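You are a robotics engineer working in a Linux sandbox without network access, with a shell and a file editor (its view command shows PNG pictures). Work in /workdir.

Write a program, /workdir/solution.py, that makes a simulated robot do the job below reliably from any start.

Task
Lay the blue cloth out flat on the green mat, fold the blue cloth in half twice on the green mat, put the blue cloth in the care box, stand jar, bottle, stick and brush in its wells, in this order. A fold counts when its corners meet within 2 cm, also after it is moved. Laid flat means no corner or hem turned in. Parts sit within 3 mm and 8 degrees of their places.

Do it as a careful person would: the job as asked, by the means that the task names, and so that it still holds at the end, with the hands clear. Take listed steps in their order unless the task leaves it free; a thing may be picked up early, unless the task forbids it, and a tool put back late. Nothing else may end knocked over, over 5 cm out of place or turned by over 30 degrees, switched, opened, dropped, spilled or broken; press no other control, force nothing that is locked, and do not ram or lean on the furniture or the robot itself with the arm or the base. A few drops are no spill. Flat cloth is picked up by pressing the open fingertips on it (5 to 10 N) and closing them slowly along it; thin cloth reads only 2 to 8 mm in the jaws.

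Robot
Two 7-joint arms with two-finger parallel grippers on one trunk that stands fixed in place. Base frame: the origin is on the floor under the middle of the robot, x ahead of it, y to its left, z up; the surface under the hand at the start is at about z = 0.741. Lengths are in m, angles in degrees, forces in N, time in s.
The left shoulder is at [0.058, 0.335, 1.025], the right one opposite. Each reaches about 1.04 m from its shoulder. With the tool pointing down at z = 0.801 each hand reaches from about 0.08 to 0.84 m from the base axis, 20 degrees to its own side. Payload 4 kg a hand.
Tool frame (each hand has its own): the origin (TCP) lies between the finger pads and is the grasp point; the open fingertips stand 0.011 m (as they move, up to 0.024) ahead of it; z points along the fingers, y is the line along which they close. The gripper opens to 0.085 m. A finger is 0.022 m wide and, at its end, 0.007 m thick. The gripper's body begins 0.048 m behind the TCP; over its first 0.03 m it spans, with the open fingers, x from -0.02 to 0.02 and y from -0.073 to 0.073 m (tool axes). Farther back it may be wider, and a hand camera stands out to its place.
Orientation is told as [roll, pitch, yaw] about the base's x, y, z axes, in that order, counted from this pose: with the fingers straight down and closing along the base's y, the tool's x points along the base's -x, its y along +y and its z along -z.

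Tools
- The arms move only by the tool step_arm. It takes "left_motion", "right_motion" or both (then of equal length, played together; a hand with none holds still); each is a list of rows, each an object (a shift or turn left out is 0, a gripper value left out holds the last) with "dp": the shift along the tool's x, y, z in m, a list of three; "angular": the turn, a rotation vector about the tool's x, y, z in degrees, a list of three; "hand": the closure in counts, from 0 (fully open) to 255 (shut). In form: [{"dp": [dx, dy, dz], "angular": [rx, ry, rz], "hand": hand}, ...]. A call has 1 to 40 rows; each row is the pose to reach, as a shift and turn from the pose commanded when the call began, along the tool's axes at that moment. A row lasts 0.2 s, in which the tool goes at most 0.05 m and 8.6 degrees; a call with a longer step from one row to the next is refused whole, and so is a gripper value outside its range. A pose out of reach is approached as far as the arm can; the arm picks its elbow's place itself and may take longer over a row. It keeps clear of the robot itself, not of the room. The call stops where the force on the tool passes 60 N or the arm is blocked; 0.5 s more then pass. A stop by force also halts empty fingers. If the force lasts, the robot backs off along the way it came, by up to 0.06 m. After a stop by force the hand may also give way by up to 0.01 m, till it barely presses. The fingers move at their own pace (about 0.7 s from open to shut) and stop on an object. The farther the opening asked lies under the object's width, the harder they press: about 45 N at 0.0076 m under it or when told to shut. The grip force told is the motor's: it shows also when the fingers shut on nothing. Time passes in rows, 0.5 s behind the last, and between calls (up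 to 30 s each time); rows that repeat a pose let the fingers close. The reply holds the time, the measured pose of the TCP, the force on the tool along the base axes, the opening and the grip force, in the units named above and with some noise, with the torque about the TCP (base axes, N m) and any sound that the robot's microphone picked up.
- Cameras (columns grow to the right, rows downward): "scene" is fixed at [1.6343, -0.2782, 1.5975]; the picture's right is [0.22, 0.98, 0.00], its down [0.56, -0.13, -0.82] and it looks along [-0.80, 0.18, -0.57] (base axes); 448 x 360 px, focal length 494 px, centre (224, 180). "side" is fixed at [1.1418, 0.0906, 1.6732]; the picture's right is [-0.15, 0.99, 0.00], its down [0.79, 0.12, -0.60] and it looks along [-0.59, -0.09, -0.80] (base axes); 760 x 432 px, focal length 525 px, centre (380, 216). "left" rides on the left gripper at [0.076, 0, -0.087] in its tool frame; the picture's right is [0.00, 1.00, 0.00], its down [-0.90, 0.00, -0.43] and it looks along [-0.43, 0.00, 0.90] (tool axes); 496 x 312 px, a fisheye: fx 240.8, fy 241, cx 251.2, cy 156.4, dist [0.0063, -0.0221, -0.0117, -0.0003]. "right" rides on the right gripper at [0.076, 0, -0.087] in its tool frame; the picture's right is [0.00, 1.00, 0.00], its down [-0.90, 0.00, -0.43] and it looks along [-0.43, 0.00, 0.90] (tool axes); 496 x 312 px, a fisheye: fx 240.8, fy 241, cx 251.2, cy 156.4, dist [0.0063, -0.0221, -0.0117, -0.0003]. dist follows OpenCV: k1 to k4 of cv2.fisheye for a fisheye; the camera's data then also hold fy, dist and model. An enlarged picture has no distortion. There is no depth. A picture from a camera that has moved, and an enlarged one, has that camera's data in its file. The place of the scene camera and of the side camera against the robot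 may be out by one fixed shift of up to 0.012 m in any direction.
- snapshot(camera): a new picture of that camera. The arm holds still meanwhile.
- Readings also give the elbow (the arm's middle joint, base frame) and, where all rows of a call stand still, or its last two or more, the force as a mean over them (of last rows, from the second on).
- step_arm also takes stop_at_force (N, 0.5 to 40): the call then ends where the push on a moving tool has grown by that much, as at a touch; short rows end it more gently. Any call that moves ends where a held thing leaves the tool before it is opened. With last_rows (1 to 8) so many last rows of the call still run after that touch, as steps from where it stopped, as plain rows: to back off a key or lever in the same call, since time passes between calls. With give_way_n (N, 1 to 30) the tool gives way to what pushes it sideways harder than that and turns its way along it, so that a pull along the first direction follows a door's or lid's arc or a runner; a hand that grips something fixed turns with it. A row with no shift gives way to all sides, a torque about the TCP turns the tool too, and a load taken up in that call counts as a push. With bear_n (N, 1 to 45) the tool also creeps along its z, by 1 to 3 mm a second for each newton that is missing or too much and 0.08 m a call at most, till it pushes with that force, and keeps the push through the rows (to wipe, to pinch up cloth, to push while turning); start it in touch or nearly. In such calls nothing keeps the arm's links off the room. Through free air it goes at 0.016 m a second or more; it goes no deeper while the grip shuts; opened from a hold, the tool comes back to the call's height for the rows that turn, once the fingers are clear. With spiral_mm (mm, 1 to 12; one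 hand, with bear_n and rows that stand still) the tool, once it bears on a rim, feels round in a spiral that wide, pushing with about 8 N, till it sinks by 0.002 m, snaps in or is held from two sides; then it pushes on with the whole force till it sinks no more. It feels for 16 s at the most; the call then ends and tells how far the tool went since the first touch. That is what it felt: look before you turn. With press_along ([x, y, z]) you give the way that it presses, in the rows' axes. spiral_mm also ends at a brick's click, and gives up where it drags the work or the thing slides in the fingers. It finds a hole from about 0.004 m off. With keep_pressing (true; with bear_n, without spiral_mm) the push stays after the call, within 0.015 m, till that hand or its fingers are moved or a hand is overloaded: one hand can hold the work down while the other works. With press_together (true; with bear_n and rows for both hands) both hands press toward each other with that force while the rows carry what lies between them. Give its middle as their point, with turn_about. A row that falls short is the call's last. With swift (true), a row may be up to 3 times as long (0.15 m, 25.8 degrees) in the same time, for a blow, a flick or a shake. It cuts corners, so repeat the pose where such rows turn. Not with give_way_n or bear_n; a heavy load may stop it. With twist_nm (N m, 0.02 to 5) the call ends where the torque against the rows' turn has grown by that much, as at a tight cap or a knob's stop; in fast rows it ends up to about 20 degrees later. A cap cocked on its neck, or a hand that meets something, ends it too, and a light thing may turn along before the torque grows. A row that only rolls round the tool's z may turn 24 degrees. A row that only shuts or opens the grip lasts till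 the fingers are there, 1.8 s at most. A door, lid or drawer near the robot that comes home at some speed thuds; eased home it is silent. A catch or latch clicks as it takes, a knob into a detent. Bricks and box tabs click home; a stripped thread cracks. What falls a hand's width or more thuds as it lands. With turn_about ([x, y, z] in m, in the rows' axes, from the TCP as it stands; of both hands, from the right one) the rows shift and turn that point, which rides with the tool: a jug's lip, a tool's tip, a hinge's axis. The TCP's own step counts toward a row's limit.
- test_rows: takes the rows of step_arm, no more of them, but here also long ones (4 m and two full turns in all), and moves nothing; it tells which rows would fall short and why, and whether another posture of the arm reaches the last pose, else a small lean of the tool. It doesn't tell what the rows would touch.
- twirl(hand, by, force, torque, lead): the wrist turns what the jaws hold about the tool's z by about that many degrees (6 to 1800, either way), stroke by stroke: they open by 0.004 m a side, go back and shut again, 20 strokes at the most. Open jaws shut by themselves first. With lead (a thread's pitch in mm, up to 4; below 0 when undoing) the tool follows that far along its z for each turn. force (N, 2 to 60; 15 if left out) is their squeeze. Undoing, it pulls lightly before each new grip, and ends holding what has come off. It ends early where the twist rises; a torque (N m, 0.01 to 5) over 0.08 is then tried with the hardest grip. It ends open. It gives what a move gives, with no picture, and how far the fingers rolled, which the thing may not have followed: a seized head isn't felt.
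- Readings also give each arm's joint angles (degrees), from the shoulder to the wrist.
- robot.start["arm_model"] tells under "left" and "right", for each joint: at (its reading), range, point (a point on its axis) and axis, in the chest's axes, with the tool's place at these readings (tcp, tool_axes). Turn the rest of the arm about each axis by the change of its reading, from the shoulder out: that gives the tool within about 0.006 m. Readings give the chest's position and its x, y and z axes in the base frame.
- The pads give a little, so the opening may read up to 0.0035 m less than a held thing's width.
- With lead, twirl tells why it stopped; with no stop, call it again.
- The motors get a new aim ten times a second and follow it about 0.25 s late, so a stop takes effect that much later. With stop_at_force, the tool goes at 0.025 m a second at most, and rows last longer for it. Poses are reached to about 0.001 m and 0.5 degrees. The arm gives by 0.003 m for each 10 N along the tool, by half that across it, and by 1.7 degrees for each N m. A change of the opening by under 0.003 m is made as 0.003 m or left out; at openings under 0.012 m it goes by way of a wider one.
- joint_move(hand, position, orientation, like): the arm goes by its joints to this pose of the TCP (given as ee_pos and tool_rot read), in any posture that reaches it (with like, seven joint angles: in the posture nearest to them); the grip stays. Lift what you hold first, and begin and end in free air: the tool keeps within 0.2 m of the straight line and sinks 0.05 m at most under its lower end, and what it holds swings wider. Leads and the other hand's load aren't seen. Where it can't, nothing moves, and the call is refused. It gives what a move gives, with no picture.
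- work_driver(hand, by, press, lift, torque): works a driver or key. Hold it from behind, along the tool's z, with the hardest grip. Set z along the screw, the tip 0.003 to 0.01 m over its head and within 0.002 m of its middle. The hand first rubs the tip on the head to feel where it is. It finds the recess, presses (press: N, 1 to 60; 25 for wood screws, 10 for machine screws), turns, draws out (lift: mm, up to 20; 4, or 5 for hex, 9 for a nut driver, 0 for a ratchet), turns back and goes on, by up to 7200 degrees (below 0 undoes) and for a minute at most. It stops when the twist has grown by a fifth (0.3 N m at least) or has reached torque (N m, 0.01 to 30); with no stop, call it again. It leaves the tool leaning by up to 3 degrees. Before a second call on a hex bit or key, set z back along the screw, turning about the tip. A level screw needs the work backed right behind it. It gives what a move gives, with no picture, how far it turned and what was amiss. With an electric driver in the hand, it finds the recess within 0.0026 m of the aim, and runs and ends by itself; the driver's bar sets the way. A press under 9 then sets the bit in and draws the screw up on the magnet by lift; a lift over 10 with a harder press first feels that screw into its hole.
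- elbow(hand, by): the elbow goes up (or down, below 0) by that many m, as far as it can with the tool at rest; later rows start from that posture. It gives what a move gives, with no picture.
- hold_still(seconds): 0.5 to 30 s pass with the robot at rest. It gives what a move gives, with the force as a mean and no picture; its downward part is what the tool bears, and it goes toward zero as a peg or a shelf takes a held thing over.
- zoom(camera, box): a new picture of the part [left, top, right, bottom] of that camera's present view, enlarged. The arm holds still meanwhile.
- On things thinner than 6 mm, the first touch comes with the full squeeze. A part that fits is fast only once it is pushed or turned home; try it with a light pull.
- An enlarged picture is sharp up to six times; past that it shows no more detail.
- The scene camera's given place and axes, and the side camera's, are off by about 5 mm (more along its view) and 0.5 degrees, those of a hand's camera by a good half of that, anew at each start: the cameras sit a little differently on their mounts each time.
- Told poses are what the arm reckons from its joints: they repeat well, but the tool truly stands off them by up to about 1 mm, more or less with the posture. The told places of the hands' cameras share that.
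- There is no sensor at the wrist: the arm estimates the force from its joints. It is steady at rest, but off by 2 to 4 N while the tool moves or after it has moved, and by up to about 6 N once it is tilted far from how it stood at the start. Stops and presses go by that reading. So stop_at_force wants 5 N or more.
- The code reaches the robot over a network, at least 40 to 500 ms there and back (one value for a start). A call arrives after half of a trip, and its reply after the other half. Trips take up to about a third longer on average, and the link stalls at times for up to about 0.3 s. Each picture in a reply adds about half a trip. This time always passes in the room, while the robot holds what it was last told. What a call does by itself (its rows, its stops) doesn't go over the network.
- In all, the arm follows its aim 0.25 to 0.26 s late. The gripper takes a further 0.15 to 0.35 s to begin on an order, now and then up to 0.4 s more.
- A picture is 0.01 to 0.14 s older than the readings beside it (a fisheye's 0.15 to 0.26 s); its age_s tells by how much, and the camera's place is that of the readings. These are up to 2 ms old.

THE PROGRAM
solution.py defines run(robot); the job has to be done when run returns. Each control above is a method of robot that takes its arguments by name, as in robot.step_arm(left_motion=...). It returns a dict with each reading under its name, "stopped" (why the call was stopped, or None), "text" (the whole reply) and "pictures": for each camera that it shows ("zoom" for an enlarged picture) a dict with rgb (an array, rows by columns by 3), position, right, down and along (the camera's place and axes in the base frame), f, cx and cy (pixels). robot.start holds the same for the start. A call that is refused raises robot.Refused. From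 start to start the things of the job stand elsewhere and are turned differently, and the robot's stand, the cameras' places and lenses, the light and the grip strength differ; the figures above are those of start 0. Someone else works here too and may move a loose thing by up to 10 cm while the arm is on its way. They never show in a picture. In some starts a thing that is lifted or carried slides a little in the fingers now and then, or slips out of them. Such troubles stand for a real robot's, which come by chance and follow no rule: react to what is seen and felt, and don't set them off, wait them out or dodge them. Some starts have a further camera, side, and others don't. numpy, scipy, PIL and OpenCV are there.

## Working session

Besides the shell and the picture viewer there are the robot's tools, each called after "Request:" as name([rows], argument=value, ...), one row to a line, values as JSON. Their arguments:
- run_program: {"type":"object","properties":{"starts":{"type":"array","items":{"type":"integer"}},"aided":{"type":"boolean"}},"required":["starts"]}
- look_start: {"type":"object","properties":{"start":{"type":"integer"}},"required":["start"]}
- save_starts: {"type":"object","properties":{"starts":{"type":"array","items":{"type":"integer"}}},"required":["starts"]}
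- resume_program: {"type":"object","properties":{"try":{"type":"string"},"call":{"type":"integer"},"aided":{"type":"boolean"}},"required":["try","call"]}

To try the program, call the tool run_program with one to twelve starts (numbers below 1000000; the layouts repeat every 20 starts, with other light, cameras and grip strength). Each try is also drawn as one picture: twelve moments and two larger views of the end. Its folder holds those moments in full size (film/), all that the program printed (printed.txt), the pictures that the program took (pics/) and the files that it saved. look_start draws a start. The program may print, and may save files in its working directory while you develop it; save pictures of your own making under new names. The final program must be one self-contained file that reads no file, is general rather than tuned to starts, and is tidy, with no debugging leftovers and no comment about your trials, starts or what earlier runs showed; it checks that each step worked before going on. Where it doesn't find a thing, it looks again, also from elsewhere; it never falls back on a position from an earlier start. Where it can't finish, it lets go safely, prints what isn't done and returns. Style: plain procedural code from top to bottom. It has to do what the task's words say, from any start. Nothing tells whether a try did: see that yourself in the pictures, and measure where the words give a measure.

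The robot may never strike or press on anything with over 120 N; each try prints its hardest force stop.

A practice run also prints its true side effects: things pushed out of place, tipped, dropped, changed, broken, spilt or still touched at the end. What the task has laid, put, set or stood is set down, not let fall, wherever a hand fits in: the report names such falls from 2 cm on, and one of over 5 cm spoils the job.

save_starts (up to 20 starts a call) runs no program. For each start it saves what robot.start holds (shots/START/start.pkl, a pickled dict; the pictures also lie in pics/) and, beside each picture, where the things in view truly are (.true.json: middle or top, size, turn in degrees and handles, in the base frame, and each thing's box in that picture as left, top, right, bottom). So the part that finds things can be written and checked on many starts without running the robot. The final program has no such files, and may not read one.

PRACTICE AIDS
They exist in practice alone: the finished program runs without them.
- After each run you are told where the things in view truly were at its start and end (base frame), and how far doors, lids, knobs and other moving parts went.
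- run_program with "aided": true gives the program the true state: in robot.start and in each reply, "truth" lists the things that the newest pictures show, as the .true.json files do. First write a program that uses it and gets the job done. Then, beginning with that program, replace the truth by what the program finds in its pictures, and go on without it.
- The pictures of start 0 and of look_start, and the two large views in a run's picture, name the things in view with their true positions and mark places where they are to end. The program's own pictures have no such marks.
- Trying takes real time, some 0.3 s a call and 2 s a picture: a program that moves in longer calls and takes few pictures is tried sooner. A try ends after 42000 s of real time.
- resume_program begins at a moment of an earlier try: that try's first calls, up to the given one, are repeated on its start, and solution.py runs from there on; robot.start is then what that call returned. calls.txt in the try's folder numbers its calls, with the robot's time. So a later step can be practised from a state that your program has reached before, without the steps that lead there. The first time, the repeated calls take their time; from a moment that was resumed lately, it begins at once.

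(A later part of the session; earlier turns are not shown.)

```bash
cd /workdir; cat src/e_spread.py
```

```text
# ---------------------------------------------------------------- laying the cloth flat

def on_mat(wish, room):
    """The place nearest to the wished one that lies within so much of the mat's middle."""
    return np.clip(wish, state['mat'] - room, state['mat'] + room)


def hem_grip(cloth, hem):
    """Poses that pinch both ends of a hem, the way it faces once it runs from right to left, and whether the
    pinches raise ridges along it; None where the hands cannot take it."""
    near = hem[0, 1] > hem[-1, 1]
    ends = dict(zip(HANDS, hem[[0, -1] if near else [-1, 0]]))
    line = angle(ends[LEFT] - ends[RIGHT])
    if abs(line - 90) > 72:
        return None
    poses = {hand: corner_pose(hand, cloth, end, line - 90 + 90 * SIGN[hand]) for hand, end in ends.items()}
    neat = apart(poses) and norm(hem[0] - hem[-1]) > HEM - 0.06 and all(norm(q[4:]) < 8 for q in poses.values())
    if not neat:
        poses = {hand: corner_pose(hand, cloth, end) for hand, end in ends.items()}
    return (poses, unit(180 * near), neat) if apart(poses) else None


def haul(cloth, corner, firmly):
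    """Press the fingertips on a corner, or pinch it, and drag the cloth by it across the middle of the mat."""
    spot = on_mat([0.5, 0], 0.02)
    start = well_inside(cloth, corner, 0.016)
    goal = spot + 0.18 * along(spot - start)
    hand = min(HANDS, key=lambda hand: norm([start, goal] - shoulder(hand)[:2]).max())
    travel({other_than(hand): rest_pose(other_than(hand))})
    if firmly and pinch({hand: corner_pose(hand, cloth, corner)}):
        go(hand, reaching(hand, above(goal, 0.015), bearing(hand, goal)), speed=0.1)
    elif not firmly and land({hand: touch_pose(hand, start, bearing(hand, start), 0)}, 0):
        slide(hand, reaching(hand, above(goal), bearing(hand, goal)), 6)
    state['cloth'] = spot


def stroke_out(hold):
    """Free the held hem: tip the hands so that only their near fingers bear on it, open them and draw it out."""
    middle, tip, inward, spread = hold['middle'] + [DEV['rear'], 0], 14, 0.005, DEV['spread']
    carry(hold, (middle - [0.01, 0], 0.04, (-12, 0)), (middle, 0.015, (0, 0)), speed=0.06)
    for hand in HANDS:
        hold['seats'][hand][0] -= SIGN[hand] * inward
    carry(hold, (middle, 0.004, (tip, 0)), speed=0.05)
    peek('landed', above(middle), 0.2)
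    press(HANDS, 5)
    widths = np.r_[np.linspace(0.013, 0.05, 6), [0.05] * 9]
    rise = np.r_[0, widths[:-1]] / 2 * np.sin(np.radians(tip))
    drawn, apart_by = (np.interp(range(len(widths)), rows, [0, 1]) for rows in ([5, 13], [2, 11]))
    knead(widths, {hand: np.c_[-0.075 * drawn, (inward + spread) * SIGN[hand] * apart_by, rise] for hand in HANDS}, 5)


def shake_out(poses, way, neat):
    """Hang the cloth from both ends of a hem and lay it down on the mat, with that hem last."""
    if not pinch(poses):
        return False
    hold, spot = grasp(), on_mat([0.58, 0], 0.02)
    length, foot = HEM - 0.045, spot - way * (HEM / 2 + 0.015)
    state['cloth'] = spot
    if not (swing(hold, [np.clip(hold['middle'][0], spot[0] - 0.05, spot[0] + 0.1), spot[1]], 0.22, 90)
            and tauten(hold, HEM - (0.028 if neat else 0.04))
            and carry(hold, (spot - 0.08 * way, length + 0.045, 0), (foot - 0.06 * way, length + 0.025, 0), settle=3)
            and lay(hold, foot, way, length, 0.045, lean=-12, drag=0)):
        return False
    if neat and way[0] < 0:
        stroke_out(hold)
    else:
        carry(hold, (hold['middle'] - 0.02 * way, 0.014, 12 * way), speed=0.06)
    return True


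def stretch_out(cloth, ends, short):
    """Stroke the cloth outward over each end of a line across it in turn, while the other hand pins it."""
    way = along(ends[0] - ends[1])
    ends = ends if way @ unit(90 + 30 * np.sign(state['mat'][1] - ends[:, 1].mean())) > 0 else ends[::-1]
    starts, goals = {}, {}
    for hand, end, other in zip(HANDS, ends, ends[::-1]):
        out = along(end - other)
        start = well_inside(cloth, end - 0.045 * out, 0.02) - 0.012 * out
        heading = min(angle(out) + 90, angle(out) - 90, key=lambda h: abs(wrap(h - 45 * SIGN[hand])))
        starts[hand], goals[hand] = (reaching(hand, above(place, 0.004), heading, -14 * out)
                                     for place in (start, on_mat(start + (0.055 + min(short, 0.04)) * out, 0.195)))
    if not (apart(starts) and land(starts, 0.018)):
        return False
    for pin, hand in (HANDS, HANDS[::-1]):
        start = pose(hand)
        stroke = np.linspace(start, np.r_[goals[hand][:2], start[2], goals[hand][3:]], 10)
        bear({pin: [pose(pin)] * 10, hand: stroke}, None, 6)
        if hand == RIGHT:
            go(hand, raised(hand, pose(hand), 0.035), raised(hand, start, 0.03), raised(hand, start, 0.004))
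            press(HANDS)
    lift(HANDS, 0.05)
    return True


def smooth(cloth, tolerance):
    """Stretch the nearly flat cloth along its slackest thread."""
    short, ends = threads(cloth)
    if short.max() > tolerance and cloth['area'] > 0.9 * HEM ** 2 and missing(cloth).max() < 0.02:
        peek('say', 'stretch', np.argmax(short), short.max())
        stretch_out(cloth, ends[np.argmax(short)], short.max())
        cloth = look_at_cloth()
        peek('cloth', cloth)
    return cloth


def spread_cloth():
    """Hang the cloth from its best hem, lay it down and smooth it, till it lies flat on the mat."""
    misses, hauls, stale, best, stroked = 0, 0, 0, 0, False
    for attempt in range(DEV['passes']):
        cloth = look_at_cloth()
        peek('cloth', cloth)
        tolerance = min(0.018 + 0.0005 * attempt, 0.021)
        if stroked:
            cloth = smooth(cloth, tolerance)
        if lies_flat(cloth, tolerance):
            return cloth
        stale, best = (0, cloth['area']) if cloth['area'] > 1.02 * best else (stale + 1, best)
        ranked = sorted(hems(cloth)[:6], key=lambda hem: 8 * damage(cloth, hem[1]) - hem[0])
        grips = [grip for grip in (hem_grip(cloth, hem) for _, hem in ranked) if grip]
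        if grips and misses % 3 < 2 and (hauls or norm(cloth['middle'] - state['mat']) < 0.18) and norm(cloth['middle'] - state['mat']) < 0.22:
            poses, faces, neat = grips[(misses % 3 + (stale % 3 == 2) * (stale // 3)) % len(grips)]
            peek('say', 'hem', poses[LEFT][:2], poses[RIGHT][:2], faces[0], 'neat', neat, misses)
            misses = 0 if shake_out(poses, faces, neat) else misses + 1
            stroked = neat and faces[0] < 0
        else:
            ends = ranked[misses // 3 % len(ranked)][1][[0, -1]] if ranked else cloth['outline']
            peek('say', 'haul')
            haul(cloth, ends[np.argmin(norm(ends - state['mat']))], hauls % 3 > 0)
            misses, hauls, stroked = misses + (misses % 3 == 2), hauls + 1, False
        let_go()
    raise Trouble('the cloth could not be laid flat')
```

```bash
cd /workdir; cat src/f_fold.py src/j_run.py
```

```text
# ---------------------------------------------------------------- folding

def facing(cloth, way=0):
    """The cloth's corners as seen along this way: near right, far right, far left, near left."""
    corners = quadrangle(cloth)
    return np.roll(corners, -np.argmin(corners @ unit(way + 45)), 0)


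def slip_off(way, depth):
    """Open the leaning fingers a little and draw them off the crease."""
    set_grip(HANDS, 0.022)
    move({hand: [reaching(hand, pose(hand)[:3] + [*back * way, rise], pose(hand)[3], pose(hand)[4:] * share)
                 for back, rise, share in ((depth + 0.015, 0.02, 1), (depth + 0.02, 0.08, 0.5))] for hand in HANDS}, speed=0.1)


def fold_once(cloth):
    """Lift the flat cloth by its middle line and lay it down double."""
    corners = facing(cloth)
    ends = {LEFT: corners[2:].mean(0), RIGHT: corners[:2].mean(0)}
    line = angle(ends[LEFT] - ends[RIGHT])
    if not pinch({hand: touch_pose(hand, ends[hand] - SIGN[hand] * 0.017 * unit(line),
                                   line - 90 + 90 * SIGN[hand]) for hand in HANDS}):
        return False
    hold = grasp()
    half = np.mean([norm(corners[1] - corners[0]), norm(corners[2] - corners[3])]) / 2
    spot = on_mat([0.5, -0.15], [0.115, 0.04])
    foot, length = spot + [half / 2, 0], half - PINCH / 2
    state['cloth'] = spot
    if not (carry(hold, (hold['middle'], length + 0.03, 0)) and swing(hold, foot + [0.03, 0], length + 0.025, 90)
            and lay(hold, foot, unit(180), length, 0.015, lean=32)):
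        return False
    slip_off(unit(180), 0.02)
    return True


def hem_below(hem, out, asides):
    """Where the right hand sees the cloth end on the table, on lines so far beside this point of a hem.

    None if it sees bare mat up to its fingers.
    """
    offsets = np.linspace(-0.035, 0.035, 71)
    strip = hem + offsets[:, None, None] * out + np.array(asides)[:, None] * square_to(out)
    DEV['tag'] = 'under'
    rows = blue(plan(close_up(RIGHT, above(hem), 0.06), strip)).mean(1) > 0.7
    return hem + offsets[rows].max() * out if rows.sum() > 3 else None


def take_hems(crease, hem, line):
    """Pinch both hems of the doubled cloth with the right hand; tells whether it has them.

    A plain pinch takes the upper layer alone. So that is first slid back a little while the left hand pins the
    crease, and the fingers then come down aslant, with only their outer edges on the bared strip of the lower one.
    """
    out = unit(line)
    pin = {LEFT: touch_pose(LEFT, crease + 0.018 * out, line, lean=28)}
    for attempt in range(4):
        if not land({**pin, RIGHT: touch_pose(RIGHT, hem - (PAD + 0.002) * out, line)}, PINCH):
            break
        pin, start, back = {}, pose(RIGHT), DEV['back'] + 0.002 * attempt
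        bear({LEFT: [pose(LEFT)] * 5, RIGHT: [shifted(start, *(-share * back * out)) for share in (0.3, 0.7, 1, 1, 1)]},
             None, 5)
        go(RIGHT, raised(RIGHT, pose(RIGHT), 0.02), reaching(RIGHT, above(hem - 0.015 * out, 0.05), line, -15 * out),
           speed=0.1, settle=2)
        seen = hem_below(hem, out, [-0.027, -0.022, 0.022, 0.027])
        if seen is None:
            break
        hem, followed = seen, (hem - seen) @ out
        peek('say', 'followed', followed)
        if followed > back - 0.008:
            continue
        if not land({RIGHT: touch_pose(RIGHT, hem - (PAD + 0.001) * out, line, lean=-20)}, PINCH):
            break
        DEV['tag'] = 'heel'; close_up(RIGHT, above(hem), 0.05)
        gather([RIGHT])
        low = pose(RIGHT)
        go(RIGHT, shifted(low, *(-0.002 * out), 0.025), speed=0.1, settle=2)
        seen = hem_below(hem, out, [-0.006, 0, 0.006])
        peek('say', 'under', low[4:], seen is None or (seen - hem) @ out, reading(RIGHT, 'grip_width'))
        go(RIGHT, shifted(low, 0, 0, 0.002), speed=0.1)
        if holding(RIGHT) and (seen is None or (hem - seen) @ out > 0.016):
            return True
        press([RIGHT], 5)
        knead(np.linspace(0.013, PINCH + 0.01, 7), {RIGHT: np.zeros((7, 2))}, 5)
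    return False


def lift_double(cloth):
    """Take the doubled cloth by the middle of its hems and of its crease; gives the hold, or None."""
    corners = facing(cloth)
    crease, hem = corners[[0, 3]].mean(0), corners[1:3].mean(0)
    line = angle(corners[2] - corners[1] + corners[3] - corners[0]) - 90
    if not take_hems(crease, hem, line):
        return None
    press([LEFT])
    gather([LEFT])
    lift([LEFT], 0.02)
    for inset in (0.015, 0.022):
        if not holding(LEFT):
            pinch({LEFT: touch_pose(LEFT, crease + inset * unit(line), line, lean=25)})
    peek('say', 'double', reading(LEFT, 'grip_width'), reading(RIGHT, 'grip_width'))
    return grasp(keep_lean=True) if held(HANDS) else None


def fold_twice(cloth):
    """Lift the doubled cloth by both ends of its short middle line and lay it down in four layers."""
    corners = facing(cloth)
    hold = lift_double(cloth)
    if hold is None:
        return False
    half = np.mean([norm(corners[2] - corners[1]), norm(corners[3] - corners[0])]) / 2
    spot, way, drag = on_mat([0.6, 0], [0.045, 0.04]), unit(225), 0.045
    foot, length = spot - (half / 2 + drag) * way, half - PINCH / 2
    state['cloth'] = spot
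    if not (carry(hold, (hold['middle'], length + 0.035, 0), speed=0.1)
            and swing(hold, foot - 0.02 * way, length + 0.02, 135)):
        return False
    peek('say', 'level', hang_truth(hold))
    if not lay(hold, foot, way, length, 0.018, lean=32, drag=drag):
        return False
    slip_off(way, 0.04)
    return True


def tow(start, heading, goal, way, trail):
    """Places and headings of a hand that tows a thing, trailing by so much, round a smooth bend to the goal."""
    first, last = start - trail * heading, goal - trail * way
    pull = 0.4 * norm(last - first)
    t = np.linspace(0, 1, 12)[:, None]
    a, b = first + pull * heading, last - pull * way
    track = (1 - t) ** 3 * first + 3 * t * (1 - t) * ((1 - t) * a + t * b) + t ** 3 * last
    tangents = (1 - t) ** 2 * (a - first) + 2 * t * (1 - t) * (b - a) + t ** 2 * (last - b)
    return track + trail * tangents / norm(tangents)[:, None], angle(tangents.T)


def stow_cloth(cloth):
    """Take the folded cloth by the middle of its last crease and draw it over the box's side into its compartment."""
    corners = facing(cloth, 45)
    crease = corners[[0, 3]].mean(0)
    inward = along(corners[1:3].mean(0) - crease)
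    if not nip(RIGHT, crease, inward, 0.03, angle(inward) - 90):
        return False
    middle, out = compartment()
    way = -square_to(out)
    places, headings = tow(pose(RIGHT)[:2], -inward, middle - 0.135 * way, way, 0.09)
    heights = np.interp(np.linspace(0, 1, len(places)), [0, 0.2, 0.6, 1], [0.008, 0.04, 0.045, 0.08])
    go(RIGHT, *[reaching(RIGHT, above(place, height), heading + 90)
                for place, height, heading in zip(places, heights, headings)], speed=0.07, spin=25)
    peek('tow', above(pose(RIGHT)), 0.18)
    if not holding(RIGHT):
        return False
    raise_elbows([RIGHT])
    peek('say', 'stow', reading(RIGHT, 'grip_width'), note_wells(snapshot(RIGHT), middle - 0.14 * out, 0.2))
    middle, out = compartment()
    way = -square_to(out)
    profile = ((-0.11, 0.08), (-0.04, 0.08), (0.025, 0.05), (0.056, 0.02), (0.064, BOX_FLOOR + 0.005))
    go(RIGHT, *[reaching(RIGHT, above(middle + ahead * way, height), angle(out)) for ahead, height in profile], speed=0.06)
    peek('towed', above(middle), 0.15)
    widths = np.r_[np.linspace(0.013, 0.024, 3), 0.024, 0.024]
    step({RIGHT: [shifted(pose(RIGHT), *(0.3 * w * way)) for w in np.r_[0, widths[:-1]]]}, {RIGHT: widths})
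    lift([RIGHT], 0.08)
    state['cloth'] = middle
    return True

# ---------------------------------------------------------------- the job

def folded(cloth, times):
    """Whether the outline is that of the cloth folded so many times."""
    if times == 0:
        return lies_flat(cloth, 0.021)
    corners = facing(cloth)
    sides = norm(corners - np.roll(corners, 1, 0)) - HEM / 2 * np.array([2, 1, 2, 1] if times == 1 else [1] * 4)
    return -0.02 < sides.min() and sides.max() < 0.02 and missing(cloth).max() < 0.015


def lies_stowed(cloth):
    """Whether the folded cloth lies within the walls of its compartment."""
    middle, out = compartment()
    return folded(cloth, 2) and np.abs((cloth['outline'] - middle) @ np.array([out, square_to(out)]).T).max() < 0.106


def put_cloth_away():
    """Lay the cloth flat, fold it twice and stow it; begin again where a step has spoilt it."""
    cloth, folds = spread_cloth(), 0
    for _ in range(12):
        (fold_once, fold_twice, stow_cloth)[folds](cloth)
        let_go()
        cloth = look_at_cloth(radius=(0.21, 0.15, 0.16)[folds])
        peek('cloth', cloth); peek('quarter', above(state['cloth']), 0.14); print(state['now']['time'], folds, cloth_truth())
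        if folds == 2 and lies_stowed(cloth):
            return
        if folds < 2 and folded(cloth, folds + 1):
            folds += 1
        elif not folded(cloth, folds) or np.abs(cloth['outline'] - state['mat']).max() > state['mat size']:
            cloth, folds = spread_cloth(), 0
    raise Trouble('the cloth could not be folded and stowed')
```

```bash
cd /workdir; cat src/g_discs.py src/h_box.py
```

```text
# ---------------------------------------------------------------- seeing the things and their wells

# Each thing from its foot up: the height at which a band ends, its radius and the colours that it may show.
THINGS = {'jar': ((0.033, 0.0215, 'cream navy'), (0.045, 0.0215, 'black')),
          'bottle': ((0.044, 0.015, 'amber tan cream'), (0.057, 0.0135, 'amber'), (0.074, 0.009, 'black')),
          'stick': ((0.04, 0.0125, 'cream'), (0.058, 0.012, 'red')),
          'brush': ((0.043, 0.01, 'tan'), (0.052, 0.0085, ''), (0.073, 0.009, 'bristle'))}
# The tints of each colour, from shaded to lit.
SHADES = {'black': ((0.05, 0.06, 3.3), (-0.01, -0.03, 5.0)), 'navy': ((-0.3, -0.4, 3.4), (-0.25, -0.3, 4.3)),
          'cream': ((0.12, 0.36, 4.4), (0.1, 0.28, 5.6)), 'amber': ((0.95, 0.95, 3.6), (1.1, 1.25, 4.5)),
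          'red': ((1.65, 0.45, 3.6), (1.15, 0.18, 4.8)), 'tan': ((0.62, 0.88, 4.0), (0.45, 0.7, 5.25)),
          'bristle': ((0.3, 0.4, 3.5), (0.22, 0.26, 4.55)), 'wood': ((0.42, 0.45, 4.3), (0.42, 0.39, 5.2))}
WELLS = {'jar': 0.022, 'bottle': 0.016, 'stick': 0.0135, 'brush': 0.011}       # radii
WELL_TOP, WELL_FLOOR, BOX_FLOOR, BOX_WALL = 0.027, 0.009, 0.006, 0.03          # heights above the table
CELL = 0.00125                                                                 # of the plan views for these


def width_of(name):
    return 2 * THINGS[name][0][1]


def height_of(name):
    return THINGS[name][-1][0]


def tints(rgb):
    """Red over green and green over blue, both doubled, and the brightness, all as logarithms."""
    r, g, b = np.moveaxis(np.log(rgb + 8), -1, 0)
    return np.stack([2 * (r - g), 2 * (g - b), g], -1)


def likeness(image, names):
    """How near each cell of an image of tints comes to one of these colours, from 0 to 1."""
    best = 0
    for name in names.split():
        shaded, lit = np.array(SHADES[name], np.float32)
        share = np.clip((image[..., 2:] - shaded[2]) / (lit[2] - shaded[2]), 0, 1)
        slack = 0.09 + 0.08 * norm(shaded[:2])
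        best = np.maximum(best, np.exp(-0.5 * (norm(image - shaded - share * (lit - shaded)) / slack) ** 2))
    return best


def band_maps(view, name):
    """For each band of a thing, numbered from 1, how surely each cell of the view shows it."""
    image = cv2.GaussianBlur(tints(view), (0, 0), 0.7)
    rival, unseen = likeness(image, 'wood') + 0.03, ndimage.binary_dilation(view.min(-1) == 0, iterations=2)
    fits = {k: likeness(image, band[2]) for k, band in enumerate(THINGS[name], 1) if band[2]}
    return {k: np.where(unseen, np.float32(0.3), fit / (fit + rival)) for k, fit in fits.items()}


def fall_on(eye, rays, z):
    return eye[:2] + rays[..., :2] * ((z - eye[2]) / rays[..., 2:])


def sketch(eye, name, middle, axis, origin, size):
    """The bands of a thing, numbered from 1, as they fall on the table when seen from the eye."""
    across = along(np.cross(axis, [0.01, 0, 1]))
    circle = unit(np.arange(0, 360, 22.5)).T @ [across, np.cross(axis, across)]
    ends = np.r_[0, [band[0] for band in THINGS[name]]] - height_of(name) / 2
    labels = np.zeros((size, size), np.uint8)
    for k in sorted(range(len(ends) - 1), key=lambda k: -norm(middle + axis * ends[k] - eye)):
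        points = np.vstack([middle + axis * end + THINGS[name][k][1] * circle for end in ends[k:k + 2]])
        cells = (fall_on(eye, points - eye, state['table']) - origin) / CELL
        cv2.fillConvexPoly(labels, cv2.convexHull(np.round(cells[:, ::-1]).astype(np.int32)), k + 1)
    return labels


def agreement(maps, labels, play):
    """For each small shift of a sketch, how well each band's colour fills it and keeps within it."""
    x, y, columns, rows = cv2.boundingRect(cv2.dilate(labels[play:-play, play:-play], np.ones((7, 7))))
    labels = labels[y + play:y + play + rows, x + play:x + play + columns]
    total, weights = 0, 1e-6
    for k, fit in maps.items():
        inner = (labels == k).astype(np.float32)
        outer = cv2.dilate(inner, np.ones((7, 7))) * (labels == 0)
        if inner.sum() > 20:
            pattern = inner / inner.sum() - (1 if k == max(maps) else 0.6) * outer / max(outer.sum(), 1)
            merit = cv2.matchTemplate(fit[y:y + rows + 2 * play, x:x + columns + 2 * play], pattern, cv2.TM_CCORR)
            total = total + np.sqrt(inner.sum()) * np.log(np.maximum(merit, 0) + 0.1)
            weights += np.sqrt(inner.sum())
    return np.exp(total / weights) - 0.1


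def on_table(place):
    ahead, aside = place - state['mat']
    return -0.212 < ahead < 0.38 and abs(aside) < 0.505


def could_be_thing(eye, ray):
    """Whether the ray passes low over the table, and not into an empty well."""
    low, rim, high = (fall_on(eye, ray, state['table'] + z) for z in (0, WELL_TOP, 0.07))
    return (on_table(low) or on_table(high)) and all(
        norm(rim - place) > WELLS[name] for name, place in state['wells'].items() if name not in state['done'])


def find_thing(pic, name, centre, half):
    """The best fit of this thing to the picture: its merit, its middle, and its direction if it lies, else None."""
    eye, reach, play = pic['position'], 90, 8
    places = grid(centre, half + reach * CELL, CELL)
    maps = band_maps(plan(pic, places), name)
    size = min(THINGS[name][-1][1], 0.014) / CELL
    blobs = cv2.GaussianBlur(maps[len(THINGS[name])], (0, 0), 0.6 * size)
    blobs -= cv2.GaussianBlur(blobs, (0, 0), 2 * size)
    peaks = np.argwhere((blobs > 0.15) & (blobs == ndimage.maximum_filter(blobs, 21)))
    peaks = [peak for peak in map(tuple, peaks) if np.abs(places[peak] - centre).max() < half - CELL
             and could_be_thing(eye, above(places[peak]) - eye)]
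    peaks = sorted(peaks, key=lambda peak: -blobs[peak])[:6]
    best = (0, None, None)
    for turn in (None, *range(0, 360, 10)):
        axis = np.array([0, 0, 1.0] if turn is None else [*unit(turn), 0])
        head = axis * (height_of(name) / 2 - 0.006)
        for row, column in peaks if best[0] < 0.55 or best[2] is not None else []:
            ray = above(places[row, column]) - eye
            z = ground(fall_on(eye, ray, state['table'] + WELL_TOP)) + (height_of(name) if turn is None else width_of(name)) / 2
            middle = above(fall_on(eye, ray, state['table'] + z + head[2]) - head[:2], z)
            labels = sketch(eye, name, middle, axis, places[row - reach, column - reach], 2 * reach + 1)
            window = np.s_[row - reach:row + reach + 1, column - reach:column + reach + 1]
            merit = agreement({k: fit[window] for k, fit in maps.items()}, labels, play)
            shift = (np.array(np.unravel_index(merit.argmax(), merit.shape)) - play) * CELL
            place = middle[:2] + shift * (eye[2] - middle[2]) / (eye[2] - state['table'])
            if merit.max() > best[0] and on_table(place + head[:2]) and on_table(place - head[:2]):
                best = (merit.max(), place, turn)
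    return best


def ring(image, radius, count=12):
    """For each cell of a plan view, the values at so many points on a circle round it."""
    return np.array([cv2.warpAffine(image, np.array([[1, 0, -dy], [0, 1, -dx]]), image.shape[1::-1])
                     for dx, dy in unit(np.arange(count) * 360 / count).T * radius / CELL])


def find_well(pic, name, centre, half):
    """Where the picture shows this thing's empty well; None if nowhere."""
    places = grid(centre, half, CELL)
    image = cv2.GaussianBlur(tints(plan(pic, places, WELL_TOP)), (0, 0), 0.5)
    inner, outer = ring(image, WELLS[name] - 0.0015), ring(image, WELLS[name] + 0.0015)
    score = np.sort(np.minimum(outer - inner, 0.5)[..., 2], 0)[1:9].mean(0)
    for band in (inner, outer):
        score -= np.maximum(norm(band.mean(0)[..., :2] - [0.12, 0.29]) - 0.25, 0)
    peek('score', score.max())
    return places[np.unravel_index(score.argmax(), score.shape)] if score.max() >= 0.25 else None


def rim_rays(pic, centre, radius, height):
    """Rays to the points at which the picture shows the edge of the disc that lies about there."""
    outward = unit(np.arange(0, 360, 7.5)).T
    radii = radius + np.linspace(-0.003, 0.003, 41)
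    strips = plan(pic, centre + outward[:, None] * radii[:, None], height)
    slope = norm(ndimage.gaussian_filter(strips, (0.7, 3, 0), order=(0, 1, 0), mode=('wrap', 'nearest', 'nearest')))
    weight = np.maximum(slope - 0.6 * slope.max(1, keepdims=True), 1e-9)
    edge = centre + outward * (weight @ radii / weight.sum(1))[:, None]
    return np.array([above(point, height) for point in edge]) - pic['position']


def centred(pic, centre, radius, height):
    """The exact middle of the disc that lies about there."""
    for _ in range(2):
        points = fall_on(pic['position'], rim_rays(pic, centre, radius, height), state['table'] + height)
        centre = least_squares(lambda x: norm(points - x[:2]) - x[2], [*centre, radius], loss='cauchy',
                               f_scale=0.0003, x_scale=0.001).x[:2]
    return centre

# ---------------------------------------------------------------- the box

def look_round(hint, attempt):
    """Picture of a part of the table, and its middle: first the one round the hint, then others, then all askew."""
    patches = [state['mat'] + [ahead, aside] for ahead in (-0.04, 0.2) for aside in (-0.33, 0, 0.33)]
    patch = sorted(patches, key=lambda place: norm(place - hint))[attempt % len(patches)]
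    hand, other = HANDS if patch[1] > state['mat'][1] - 0.1 else HANDS[::-1]
    heading = bearing(hand, patch) + SIGN[hand] * 50 * (attempt // len(patches))
    travel({hand: look_pose(hand, above(patch), 0.42, heading), other: rest_pose(other)}, settle=1)
    return close_up(hand, above(patch), 0.27), patch


def note_wells(pic, centre, half):
    """Take down where the picture shows the wells, if it shows their whole row."""
    wells = {name: find_well(pic, name, centre, half) for name in WELLS}
    if any(place is None for place in wells.values()):
        return False
    gaps = np.diff(list(wells.values()), axis=0)
    if np.abs(norm(gaps) - 0.05).max() > 0.015 or norm(gaps.sum(0)) < 0.99 * norm(gaps).sum():
        return False
    state['wells'] = wells
    return True


def compartment():
    """The middle of the cloth's compartment, and the direction in which it lies from the wells."""
    first, last = state['wells']['jar'], state['wells']['brush']
    row = along(first - last)
    return (first + last) / 2 + 0.006 * row - 0.14 * square_to(row), -square_to(row)


def ground(place):
    """Height of what a thing would rest on at this place: the table, the wells' block or the stowed cloth."""
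    middle, out = compartment()
    ahead, aside = (place - middle) @ out, (place - middle) @ square_to(out)
    if abs(aside) > 0.107 or not -0.18 < ahead < 0.107:
        return 0.0
    return WELL_TOP if ahead < -0.103 else BOX_FLOOR + 0.008


def refine_mount(views):
    """Correct the right camera's mount and the table's height till the wells of all these views coincide."""
    seen = []
    for pic in views:
        for k, (name, place) in enumerate(state['wells'].items()):
            place = find_well(pic, name, place, 0.03)
            if place is not None:
                place = centred(pic, place, WELLS[name], WELL_TOP)
                seen.append((pic, k, WELLS[name], rim_rays(pic, place, WELLS[name], WELL_TOP)))
    if len(seen) < 9:
        return False
    spread = np.r_[[0.002] * 3, [0.004] * 3, 0.002, 0.0003]

    def misfit(x):
        parts = [x[:8] / spread]
        for pic, k, radius, rays in seen:
            rays = Rotation.from_rotvec(pic['axes'] @ x[3:6]).apply(rays)
            points = fall_on(pic['position'] + pic['axes'] @ x[:3], rays, state['table'] + WELL_TOP + x[6])
            parts.append(0.4 * np.arcsinh((norm(points - x[8 + 2 * k:10 + 2 * k]) - radius - x[7]) / 0.0002))
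        return np.concatenate(parts)

    x = least_squares(misfit, np.r_[np.zeros(8), np.ravel(list(state['wells'].values()))], x_scale=0.001).x
    peek('say', 'refined', len(seen), x[:8], float(np.median(np.abs(misfit(x)))), x[8:] - np.tile(state['mat'], 4))
    state['mount'][RIGHT] = state['mount'][RIGHT] + x[:6]
    state['table'] += x[6]
    state['wells'] = dict(zip(WELLS, x[8:].reshape(-1, 2)))
    return True


def survey_box():
    """Find the box and look at its wells from three sides."""
    for attempt in range(12):
        if note_wells(*look_round(state['mat'] - [0, 0.3], attempt), 0.25):
            middle, views = state['wells']['bottle'], []
            for heading in (90, 10, -70):
                travel({RIGHT: reaching(RIGHT, above(middle, 0.085), heading)}, grip={RIGHT: FULL}, settle=2, height=0.085)
                views.append(close_up(RIGHT, above(middle, WELL_TOP), 0.3))
            if any(note_wells(pic, middle, 0.2) for pic in views) and refine_mount(views):
                return
    raise Trouble('the box was not found')
```

```bash
cd /workdir; cat src/i_things.py; cat dev/u6.py dev/u10.py; cat dev/wrap.py
```

```text
# ---------------------------------------------------------------- standing the things in their wells

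HOLD = 0.031            # fingertips above the foot of a standing thing
LEEWAY = 0.018          # opening beyond a thing's width
SLANT = 55              # lean of the hand that takes a lying thing to set it up
LOW = 0.016             # its fingertips from that thing's foot


def relay():
    """The place on the mat where things pass from hand to hand."""
    return on_mat([0.49, state['mat'][1] - 0.02], 0.15)


def note_things(pic, centre, half):
    """Take down where the picture shows the things that are not in their wells yet; tells which it shows."""
    fits = {name: find_thing(pic, name, centre, half) for name in THINGS if name not in state['done']}
    found = {name: (place, turn) for name, (merit, place, turn) in fits.items()
             if (merit > 0.47 or merit > 0.38 and norm(state['things'].get(name, [place])[0] - place) < 0.015)
             and not any(other > merit and norm(there - place) < 0.02 for other, there, _ in fits.values())}
    peek('say', 'fits', *[(name, round(float(m), 2), turn, off_truth(name, p)) for name, (m, p, turn) in fits.items() if m > 0.3])
    state['things'].update(found)
    return found


def room(name, places, heading, extent):
    """The least gap between the other things and an oblong of this extent at any of these places."""
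    axes = np.array([unit(heading), unit(heading + 90)])
    return min([norm(np.maximum(np.abs((there - np.atleast_2d(places)) @ axes.T) - extent, 0)).min()
                - (width_of(other) if turn is None else height_of(other)) / 2
                for other, (there, turn) in state['things'].items() if other != name] + [0.02])


def hold_pose(hand, name, place, heading, lean=0, foot=0.0):
    """Pose that holds the thing standing at this place."""
    q = make_pose(hand, above(place, foot + HOLD + 0.012), heading, lean * unit(heading))
    return backed(q, tips_ahead(width_of(name)) - TIP - 0.012)


def roomy_pose(hand, name, place):
    """The hold on a standing thing that also reaches the relay place and leaves the fingers most room, if any."""
    best, choice = -np.inf, None
    for heading in bearing(hand, place) + np.arange(-90, 91, 10):
        leans = [lean for lean in sorted(range(-39, 40, 3), key=abs)
                 if all(within_reach(hand, hold_pose(hand, name, p, heading, lean)) for p in (place, relay()))]
        if leans:
            merit = room(name, place, heading, [0.014, (width_of(name) + LEEWAY) / 2 + 0.02])
            merit -= 0.0005 * abs(leans[0]) + 0.00002 * abs(heading - bearing(hand, place))
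            if merit > best:
                best, choice = merit, hold_pose(hand, name, place, heading, leans[0], ground(place))
    return choice


def has(hand, name):
    return abs(reading(hand, 'grip_width') - width_of(name)) < 0.005


def take(hand, name, q):
    """Come down round the thing and shut the fingers on it; tells whether they have it."""
    lying = state['things'][name][1] is not None
    go(hand, raised(hand, q, width_of(name) + 0.01 if lying else height_of(name) - HOLD + 0.01), speed=0.1)
    if not go(hand, q, speed=0.05, stop_at_force=8):
        if not lying or pose(hand)[2] > q[2] + 0.016:
            return False
        go(hand, shifted(pose(hand), 0, 0, 0.004), speed=0.05)
    set_grip([hand], 0)
    peek('say', 'take', hand, name, reading(hand, 'grip_width'), pose(hand)[2] - q[2], off_truth(name, q))
    return has(hand, name)


def release(hand, name):
    set_grip([hand], width_of(name) + 0.01)
    go(hand, backed(pose(hand), 0.065), speed=0.12)


def bring(hand, name, goal):
    """Carry the thing low to a pose, round the other things or else over them; tells whether it is still held."""
    start, lying = pose(hand), state['things'][name][1] is not None
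    extent = [0.055, 0.055] if lying else [width_of(name) / 2, width_of(name) / 2 + 0.016]
    vias = [start[:2] + far * unit(way) for far in (0.002, 0.05, 0.1, 0.2) for way in range(0, 360, 15)]
    vias = [via for via in vias if on_table(via) and 0.005 < room(
        name, np.vstack([np.linspace(start[:2], via, 20), np.linspace(via, goal[:2], 40)]), start[3], extent)]
    via = min(vias, key=lambda via: norm(via - start[:2]) + norm(goal[:2] - via), default=start[:2])
    boxed = any(ground(place) for place in np.linspace(start[:2], via, 5)) or ground(goal[:2])
    up = shifted(start, 0, 0, (0.095 if not vias else BOX_WALL + 0.016 if boxed else 0.02) - ground(start[:2]))
    go(hand, up, np.r_[via, up[2:]], np.r_[goal[:2], max(goal[2], up[2]), goal[3:]], goal, speed=0.15, settle=1)
    return has(hand, name)


def set_down(hand, name, q):
    if bring(hand, name, shifted(q, 0, 0, 0.014)):
        go(hand, shifted(q, 0, 0, -0.002), speed=0.015, stop_at_force=6)


def pass_on(hand, name):
    """Stand the thing on the relay place."""
    q = pose(hand)
    set_down(hand, name, hold_pose(hand, name, relay(), q[3], q[4:] @ unit(q[3]), 0.001))


def turn_round(hand, name):
    """Lay the lying thing on the relay place, square to the right arm."""
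    q, out = pose(hand), bearing(hand, relay())
    heading = out + wrap(2 * (bearing(RIGHT, relay()) + 90 - out)) / 2
    lean = (q[4:] @ unit(q[3])) * unit(heading)
    set_down(hand, name, make_pose(hand, above(relay(), 0.003 + 0.0002 * norm(lean)), heading, lean))


def set_upright(hand, name):
    """Swing the lying thing up by a right angle and stand it on the mat."""
    q = pose(hand)
    end = np.r_[above(q, LOW), q[3], (SLANT - 90) * unit(q[3])]
    go(hand, shifted(q, 0, 0, 0.025), shifted(end, 0, 0, 0.025), shifted(end, 0, 0, 0.012), speed=0.1)
    if has(hand, name):
        go(hand, shifted(end, 0, 0, -0.008), speed=0.012, stop_at_force=5)


def seat(name):
    """Feel the held thing down into its well; tells whether it went in."""
    q = hold_pose(RIGHT, name, state['wells'][name], pose(RIGHT)[3], foot=WELL_FLOOR)
    depth = WELL_TOP - WELL_FLOOR
    if not go(RIGHT, shifted(q, 0, 0, depth + 0.018), speed=0.1, settle=2):
        return False
    go(RIGHT, shifted(q, 0, 0, depth + 0.012), speed=0.03, settle=1)
    peek('say', 'aim', name, pose(RIGHT)[:2] - q[:2], off_truth(name, q), well_error(name))
    go(RIGHT, shifted(q, 0, 0, -0.002), speed=0.012, stop_at_force=6)
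    peek('say', 'down', pose(RIGHT)[:3] - q[:3], reading(RIGHT, 'contact_force'))
    if has(RIGHT, name) and pose(RIGHT)[2] > q[2] + depth - 0.007:
        step({RIGHT: [pose(RIGHT)] * 2}, bear_n=8, spiral_mm=3)
        peek('say', 'spiral', pose(RIGHT)[:3] - q[:3], state['now']['stopped'])
    return has(RIGHT, name) and pose(RIGHT)[2] < q[2] + depth - 0.007


def look_at_well(name):
    """From beside the well, take down where it is now; tells by how much it has moved, or None if it is not seen."""
    well = state['wells'][name]
    for radius, half in ((0.05, 0.03), (0.3, 0.15)):
        pic = close_up(RIGHT, above(well, WELL_TOP), radius)
        place = find_well(pic, name, well, half)
        if place is not None:
            shift = centred(pic, place, WELLS[name], WELL_TOP) - well
            state['wells'] = {other: there + shift for other, there in state['wells'].items()}
            state['things'].update({other: (state['wells'][other], None) for other in state['done']})
            peek('say', 'well', radius, shift)
            return norm(shift)
    return None


def put_in_well(hand, name):
    """Centre the held thing by a second, crosswise grip, bring it beside its well, look, and put it in."""
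    out, height = compartment()[1], BOX_WALL + 0.016
    q = make_pose(hand, [*state['things'][name][0], pose(hand)[2]], angle(out) + 90)
    set_grip([hand], width_of(name) + 0.01)
    go(hand, q, spin=80, speed=0.1, settle=1)
    set_grip([hand], 0)
    if not has(hand, name):
        return
    raise_elbows([hand])
    beside = 0.065 * out - 0.01 * square_to(out)
    for _ in range(3):
        if not bring(hand, name, hold_pose(hand, name, state['wells'][name] + beside, q[3], foot=height)):
            return
        moved = look_at_well(name)
        if moved is None:
            break
        if moved < 0.02:
            if seat(name) or not has(hand, name):
                return
            go(hand, *[hold_pose(hand, name, place, q[3], foot=height)
                       for place in (pose(hand), state['wells'][name] + beside)], speed=0.08)
            break
    pass_on(hand, name)


def in_well(name):
    """Whether the right hand, from over the well, sees the thing's top right above it."""
    well, (top, radius, _) = state['wells'][name], THINGS[name][-1]
    travel({RIGHT: hold_pose(RIGHT, name, well, pose(RIGHT)[3], foot=0.085)}, {RIGHT: 0.06}, settle=1, height=0.11)
    pic = close_up(RIGHT, above(well, 0.05), 0.06)
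    place = centred(pic, well, radius, WELL_FLOOR + top)
    fill = band_maps(plan(pic, grid(well, 0.6 * radius, CELL), WELL_FLOOR + top), name)[len(THINGS[name])].mean()
    peek('say', 'in well', name, fill, place - well, off_truth(name, well))
    return fill > 0.5 and norm(place - well) < 0.005


def next_move(name):
    """The hand that is to take the thing, its pose (None if it cannot reach) and what it is to do with it."""
    place, turn = state['things'][name]
    hand = RIGHT if place[1] < relay()[1] + 0.06 else LEFT
    if turn is None:
        q = hold_pose(RIGHT, name, place, 0, foot=ground(place))
        if room(name, place, 0, [0.05, 0.05]) > 0.01 and within_reach(RIGHT, shifted(q, 0, 0, 0.1)):
            return RIGHT, q, put_in_well
        return hand, roomy_pose(hand, name, place), pass_on
    foot, out = place - unit(turn) * height_of(name) / 2, bearing(hand, place)
    q = make_pose(RIGHT, above(foot + LOW * unit(turn), PAD), turn + 180, -SLANT * unit(turn))
    if norm(place - relay()) < 0.08 and abs(abs(q[3] - bearing(RIGHT, place)) - 90) < 25 and within_reach(RIGHT, q):
        return RIGHT, q, set_upright
    tip = above(foot + 0.026 * unit(turn), max(ground(place) - 0.006, 0.003))
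    return hand, reaching(hand, tip, out + wrap(2 * (turn - out)) / 2), turn_round


def reach_over(name):
    """Bring an open hand over the thing, searching for it if need be; tells the next move, or None."""
    hint, searches = state['things'].get(name, [state['mat'] + [0, 0.3]])[0], 0
    for _ in range(20):
        if name not in state['things']:
            note_things(*look_round(hint, searches), 0.25)
            searches += 1
            continue
        place, turn = state['things'][name]
        hand, q, action = next_move(name)
        if q is None:
            return None
        hover = raised(hand, q, 0.075) if turn is None else reaching(hand, above(place, 0.11), q[3])
        other = LEFT if hand == RIGHT else RIGHT
        opening = width_of(name) + LEEWAY + (0 if turn is None else 0.006)
        travel({hand: hover, other: rest_pose(other)}, grip={hand: opening}, settle=2, height=0.13)
        pic = close_up(hand, above(place, 0.03), 0.3)
        if name not in note_things(pic, place, 0.16):
            del state['things'][name]
            continue
        seen, lying = state['things'][name]
        if lying is None:
            top, radius, _ = THINGS[name][-1]
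            seen = centred(pic, seen, radius, ground(seen) + top)
            state['things'][name] = seen, None
        if norm(seen - place) < 0.015 and (lying is None) == (turn is None) and abs(wrap((lying or 0) - (turn or 0))) < 15:
            raise_elbows([hand])
            return hand, shifted(q, *(seen - place)), action
    return None


def stand_in_well(name):
    """Work the thing, wherever and however it lies, into the right hand and from there into its well."""
    for _ in range(14):
        found = reach_over(name)
        if found is None:
            break
        hand, q, action = found
        if take(hand, name, q):
            action(hand, name)
        release(hand, name)
        state['things'][name] = backed(pose(hand), -0.065)[:2], None
        if action == put_in_well and norm(pose(hand)[:2] - state['wells'][name]) < 0.08 and in_well(name):
            state['things'][name] = state['wells'][name], None
            state['done'].append(name)
            return
    raise Trouble(f'the {name} could not be stood in its well')
def guarded(f,*a):
    try: return f(*a)
    except Exception as e:
        import traceback; print(f.__name__,state['now']['time'],traceback.format_exc()[-250:] if not isinstance(e,Trouble) else e); raise SystemError
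_bring=bring
def bring(hand,name,goal):
    d=DEV.get('drop')
    if d and d[0]==name and (d[1]=='box')==bool(ground(goal[:2])):
        DEV['drop']=None; start=pose(hand); q=start+d[2]*(goal-start); q[2]=max(goal[2],start[2]+0.02)
        if _bring(hand,name,q):
            go(hand,shifted(q,0,0,0.003,0,*((52 if name=='jar' else 33)*d[3]*unit(q[3]))),speed=0.1)
            set_grip([hand],width_of(name)+0.02); lift([hand],0.07); go(hand,np.r_[pose(hand)[:4],0,0],grip=0); peek('say','DROPPED',off_truth(name,q))
        return False
    return _bring(hand,name,goal)
_travel=travel
def travel(*a,**k):
    if state['now']['time']>DEV.get('limit',1e9): raise Trouble('time limit')
    return _travel(*a,**k)
PLAN={0:(('bottle','brush'),('bottle','mat',0.15,1)),1:(('bottle','stick'),('stick','box',0.95,1)),2:(('jar','brush'),('brush','mat',0.7,1)),3:(('jar','bottle'),('jar','mat',0.8,1)),
 5:(('bottle','stick'),('bottle','box',0.3,1)),6:(('stick','brush'),('brush','box',0.9,1)),8:(('jar','stick'),('stick','box',0.2,-1)),10:(('jar','stick'),('stick','mat',0.5,1)),
 13:(('jar','brush'),('brush','mat',0.1,-1)),14:(('jar','bottle'),('bottle','box',0.9,1)),15:(('jar','bottle','stick','brush'),None),19:(('jar','bottle','stick','brush'),None)}
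def run(robot):
    begin(Logged(robot)); names,DEV['drop']=PLAN[which()]; DEV['limit']=230
    try:
        guarded(survey_mat); guarded(survey_box)
        for name in names: guarded(stand_in_well,name)
    except SystemError: pass
    print(state['done'],'wall',DEV['wall'])
def guarded(f,*a):
    try: f(*a); return True
    except Exception as e:
        import traceback; print(f.__name__,state['now']['time'],traceback.format_exc()[-250:] if not isinstance(e,Trouble) else e); return None
class Timed(Logged):
    def __getattr__(s,name):
        if state['now']['time']>DEV['limit'] and DEV.get('who','').count('spread'): raise Trouble('time')
        return Logged.__getattr__(s,name)
def run(robot):
    begin(Timed(robot)); k=which(); DEV.update(limit=230,passes=8,back=(0.015,0.013)[k%2],rear=(0.035,0.028)[k//2%2],spread=0.012)
    survey_mat(); survey_box()
    state['cloth']=cloth_in(state['robot'].start['pictures']['scene'],state['mat'],0.6)['middle']
    print(guarded(put_cloth_away), DEV['wall'])

# ---- practice only
import pickle, sys
LOG=[]; DEV={}
def peek(what,*a):
    if isinstance(what,dict):
        extra={k:v for k,v in what.items() if 'reach' in k or 'sound' in k}
        if (what['stopped'] or extra) and 'as much as was asked' not in str(what['stopped']): print('  !',what['time'],DEV['who'],str(what['stopped'])[:70],str(list(extra.values()))[:130] if extra else '')
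    elif what=='say': open('notes.txt','a').write(' '.join(str(np.round(x,4).tolist() if isinstance(x,(np.ndarray,float)) else x) for x in (state['now']['time'],*a))+'\n')
    elif what=='cloth':
        C=quadrangle(a[0]); mm=lambda v:np.round(v*1000).astype(int).tolist(); peek('say','cloth',cloth_truth(),'sides',mm(norm(np.roll(C,-1,0)-C)),'gaps',mm(missing(a[0])),'slack',mm(threads(a[0])[0].max()))
    elif what=='score': pass
    elif what=='data': LOG.append((a[0],a[1],DEV.get('truth'))); pickle.dump(LOG,open('log.pkl','wb'))
    else:
        P=np.array(a[0],float); rad=a[1] if len(a)>1 else 0.2; cam=a[2] if len(a)>2 else 'scene'
        pic=DEV['pics'].get(cam)
        if pic is None: return
        DEV['tag']=what
        if cam in HANDS: call('zoom',camera=cam,box=[170,120,330,280]); return
        uv=project(pic,P); r=pic['f']*rad/np.linalg.norm(P-pic['position']); H,Wd=pic['rgb'].shape[:2]
        try: call('zoom',camera=cam,box=[int(max(0,uv[0]-r)),int(max(0,uv[1]-r)),int(min(Wd,uv[0]+r)),int(min(H,uv[1]+r))])
        except Exception as e: print('peek',e)
def truth(name): return next((t for t in DEV.get('truth') or [] if t['name']==name),None)
def cloth_truth():
    c=truth('blue cloth')
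    if c is None: return None
    C=np.array(c['own_corners']); return (c['lies_open'],np.round(np.linalg.norm(C[:,None]-C[None],axis=2)[np.triu_indices(4,1)]*1000).astype(int).tolist())
class Logged:
    def __init__(s,r):
        s.r=r; s.start=r.start; s.Refused=r.Refused; DEV['truth']=r.start.get('truth'); DEV['pics']=dict(r.start.get('pictures',{})); DEV['n']=0
    def __getattr__(s,name):
        def f(**kw):
            fr=sys._getframe(1); names=[]
            while fr and len(names)<8: names.append(fr.f_code.co_name); fr=fr.f_back
            names=[n for n in names if not n.startswith('<') and n not in('call','step','move','go','travel','snapshot','close_up','peek')]
            DEV['who']='/'.join(names[:2][::-1]); r=getattr(s.r,name)(**kw); DEV['n']+=1
            if 'truth' in r: DEV['truth']=r['truth']
            if 'right_elbow' in r:
                open('steps.txt','a').write(f"{DEV['n']} {r['time']} {name} {DEV['who']} L{r['left_ee_pos']} {r['left_grip_width']} R{r['right_ee_pos']} {r['right_grip_width']} e{r['right_elbow'][1]} j{[round(x) for x in r['left_joint angles'][:3]+r['right_joint angles'][:3]]} {str(r['stopped'])[:50]} {(truth('blue cloth') or {}).get('own_corners')}\n")
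                if state['mat'].any(): DEV['wall']=min(DEV.get('wall',(9,)),(round(float(r['right_elbow'][1]-state['mat'][1]+0.56),3),r['time']))
            if name in('zoom','snapshot'):
                cam=kw['camera']; p=dict(r['pictures']['zoom' if name=='zoom' else cam]); p['rgb']=cv2.imencode('.png',p['rgb'])[1]; p['cam']=cam; p['n']=DEV['n']; p['time']=state['now']['time']
                if cam in HANDS: p['tcp'],p['axes']=tool(cam); p['mount']=state['mount'][cam]; p['width']=reading(cam,'grip_width')
                p['state']=pickle.loads(pickle.dumps({k:v for k,v in state.items() if k not in('robot','now','lens')}))
                LOG.append((DEV.pop('tag',DEV['who']),p,DEV['truth'])); pickle.dump(LOG,open('log.pkl','wb'))
            return r
        return f
KEYS=[[0.467, 0.278, 1.041], [0.477, 0.406, 1.067], [0.489, 0.237, 0.984], [0.462, 0.286, 1.09], [0.493, 0.228, 1.039], [0.547, 0.306, 0.994], [0.501, 0.209, 1.016], [0.52, 0.35, 1.004], [0.512, 0.181, 1.014], [0.507, 0.195, 1.042], [0.529, 0.225, 0.989], [0.485, 0.245, 1.075], [0.51, 0.323, 1.014], [0.515, 0.334, 1.037], [0.503, 0.205, 1.018], [0.516, 0.357, 1.005], [0.508, 0.367, 1.079], [0.535, 0.528, 0.997], [0.49, 0.235, 1.067], [0.436, 0.324, 1.084]]
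def which(): return int(np.argmin(np.linalg.norm(np.array(KEYS)-state['robot'].start['left_ee_pos'],axis=1)))
NAMES={'jar':'polish jar','bottle':'dip bottle','stick':'rouge stick','brush':'dusting brush'}
def off_truth(name,q):
    t=truth(NAMES[name]); return None if t is None else (np.round((np.array(t['centre'][:2])-q[:2])*1000).astype(int).tolist(),t['foot_top_z'][0],t['tilt'])
def well_error(name):
    t=truth('care box')
    return None if t is None else np.round((state['wells'][name]-t['top'][:2]-[-0.14,dict(jar=.07,bottle=.0116,stick=-.0382,brush=-.0828)[name]])*1000,1).tolist()
def hang_truth(hold):
    C=np.array(truth('blue cloth')['own_corners'])-pose(RIGHT)[:3]; u=unit(hold['line'])
    return [[int(1000*v) for v in (c[:2]@u,c[2],c[:2]@square_to(u))] for c in C[[1,0,3,2]]]
```

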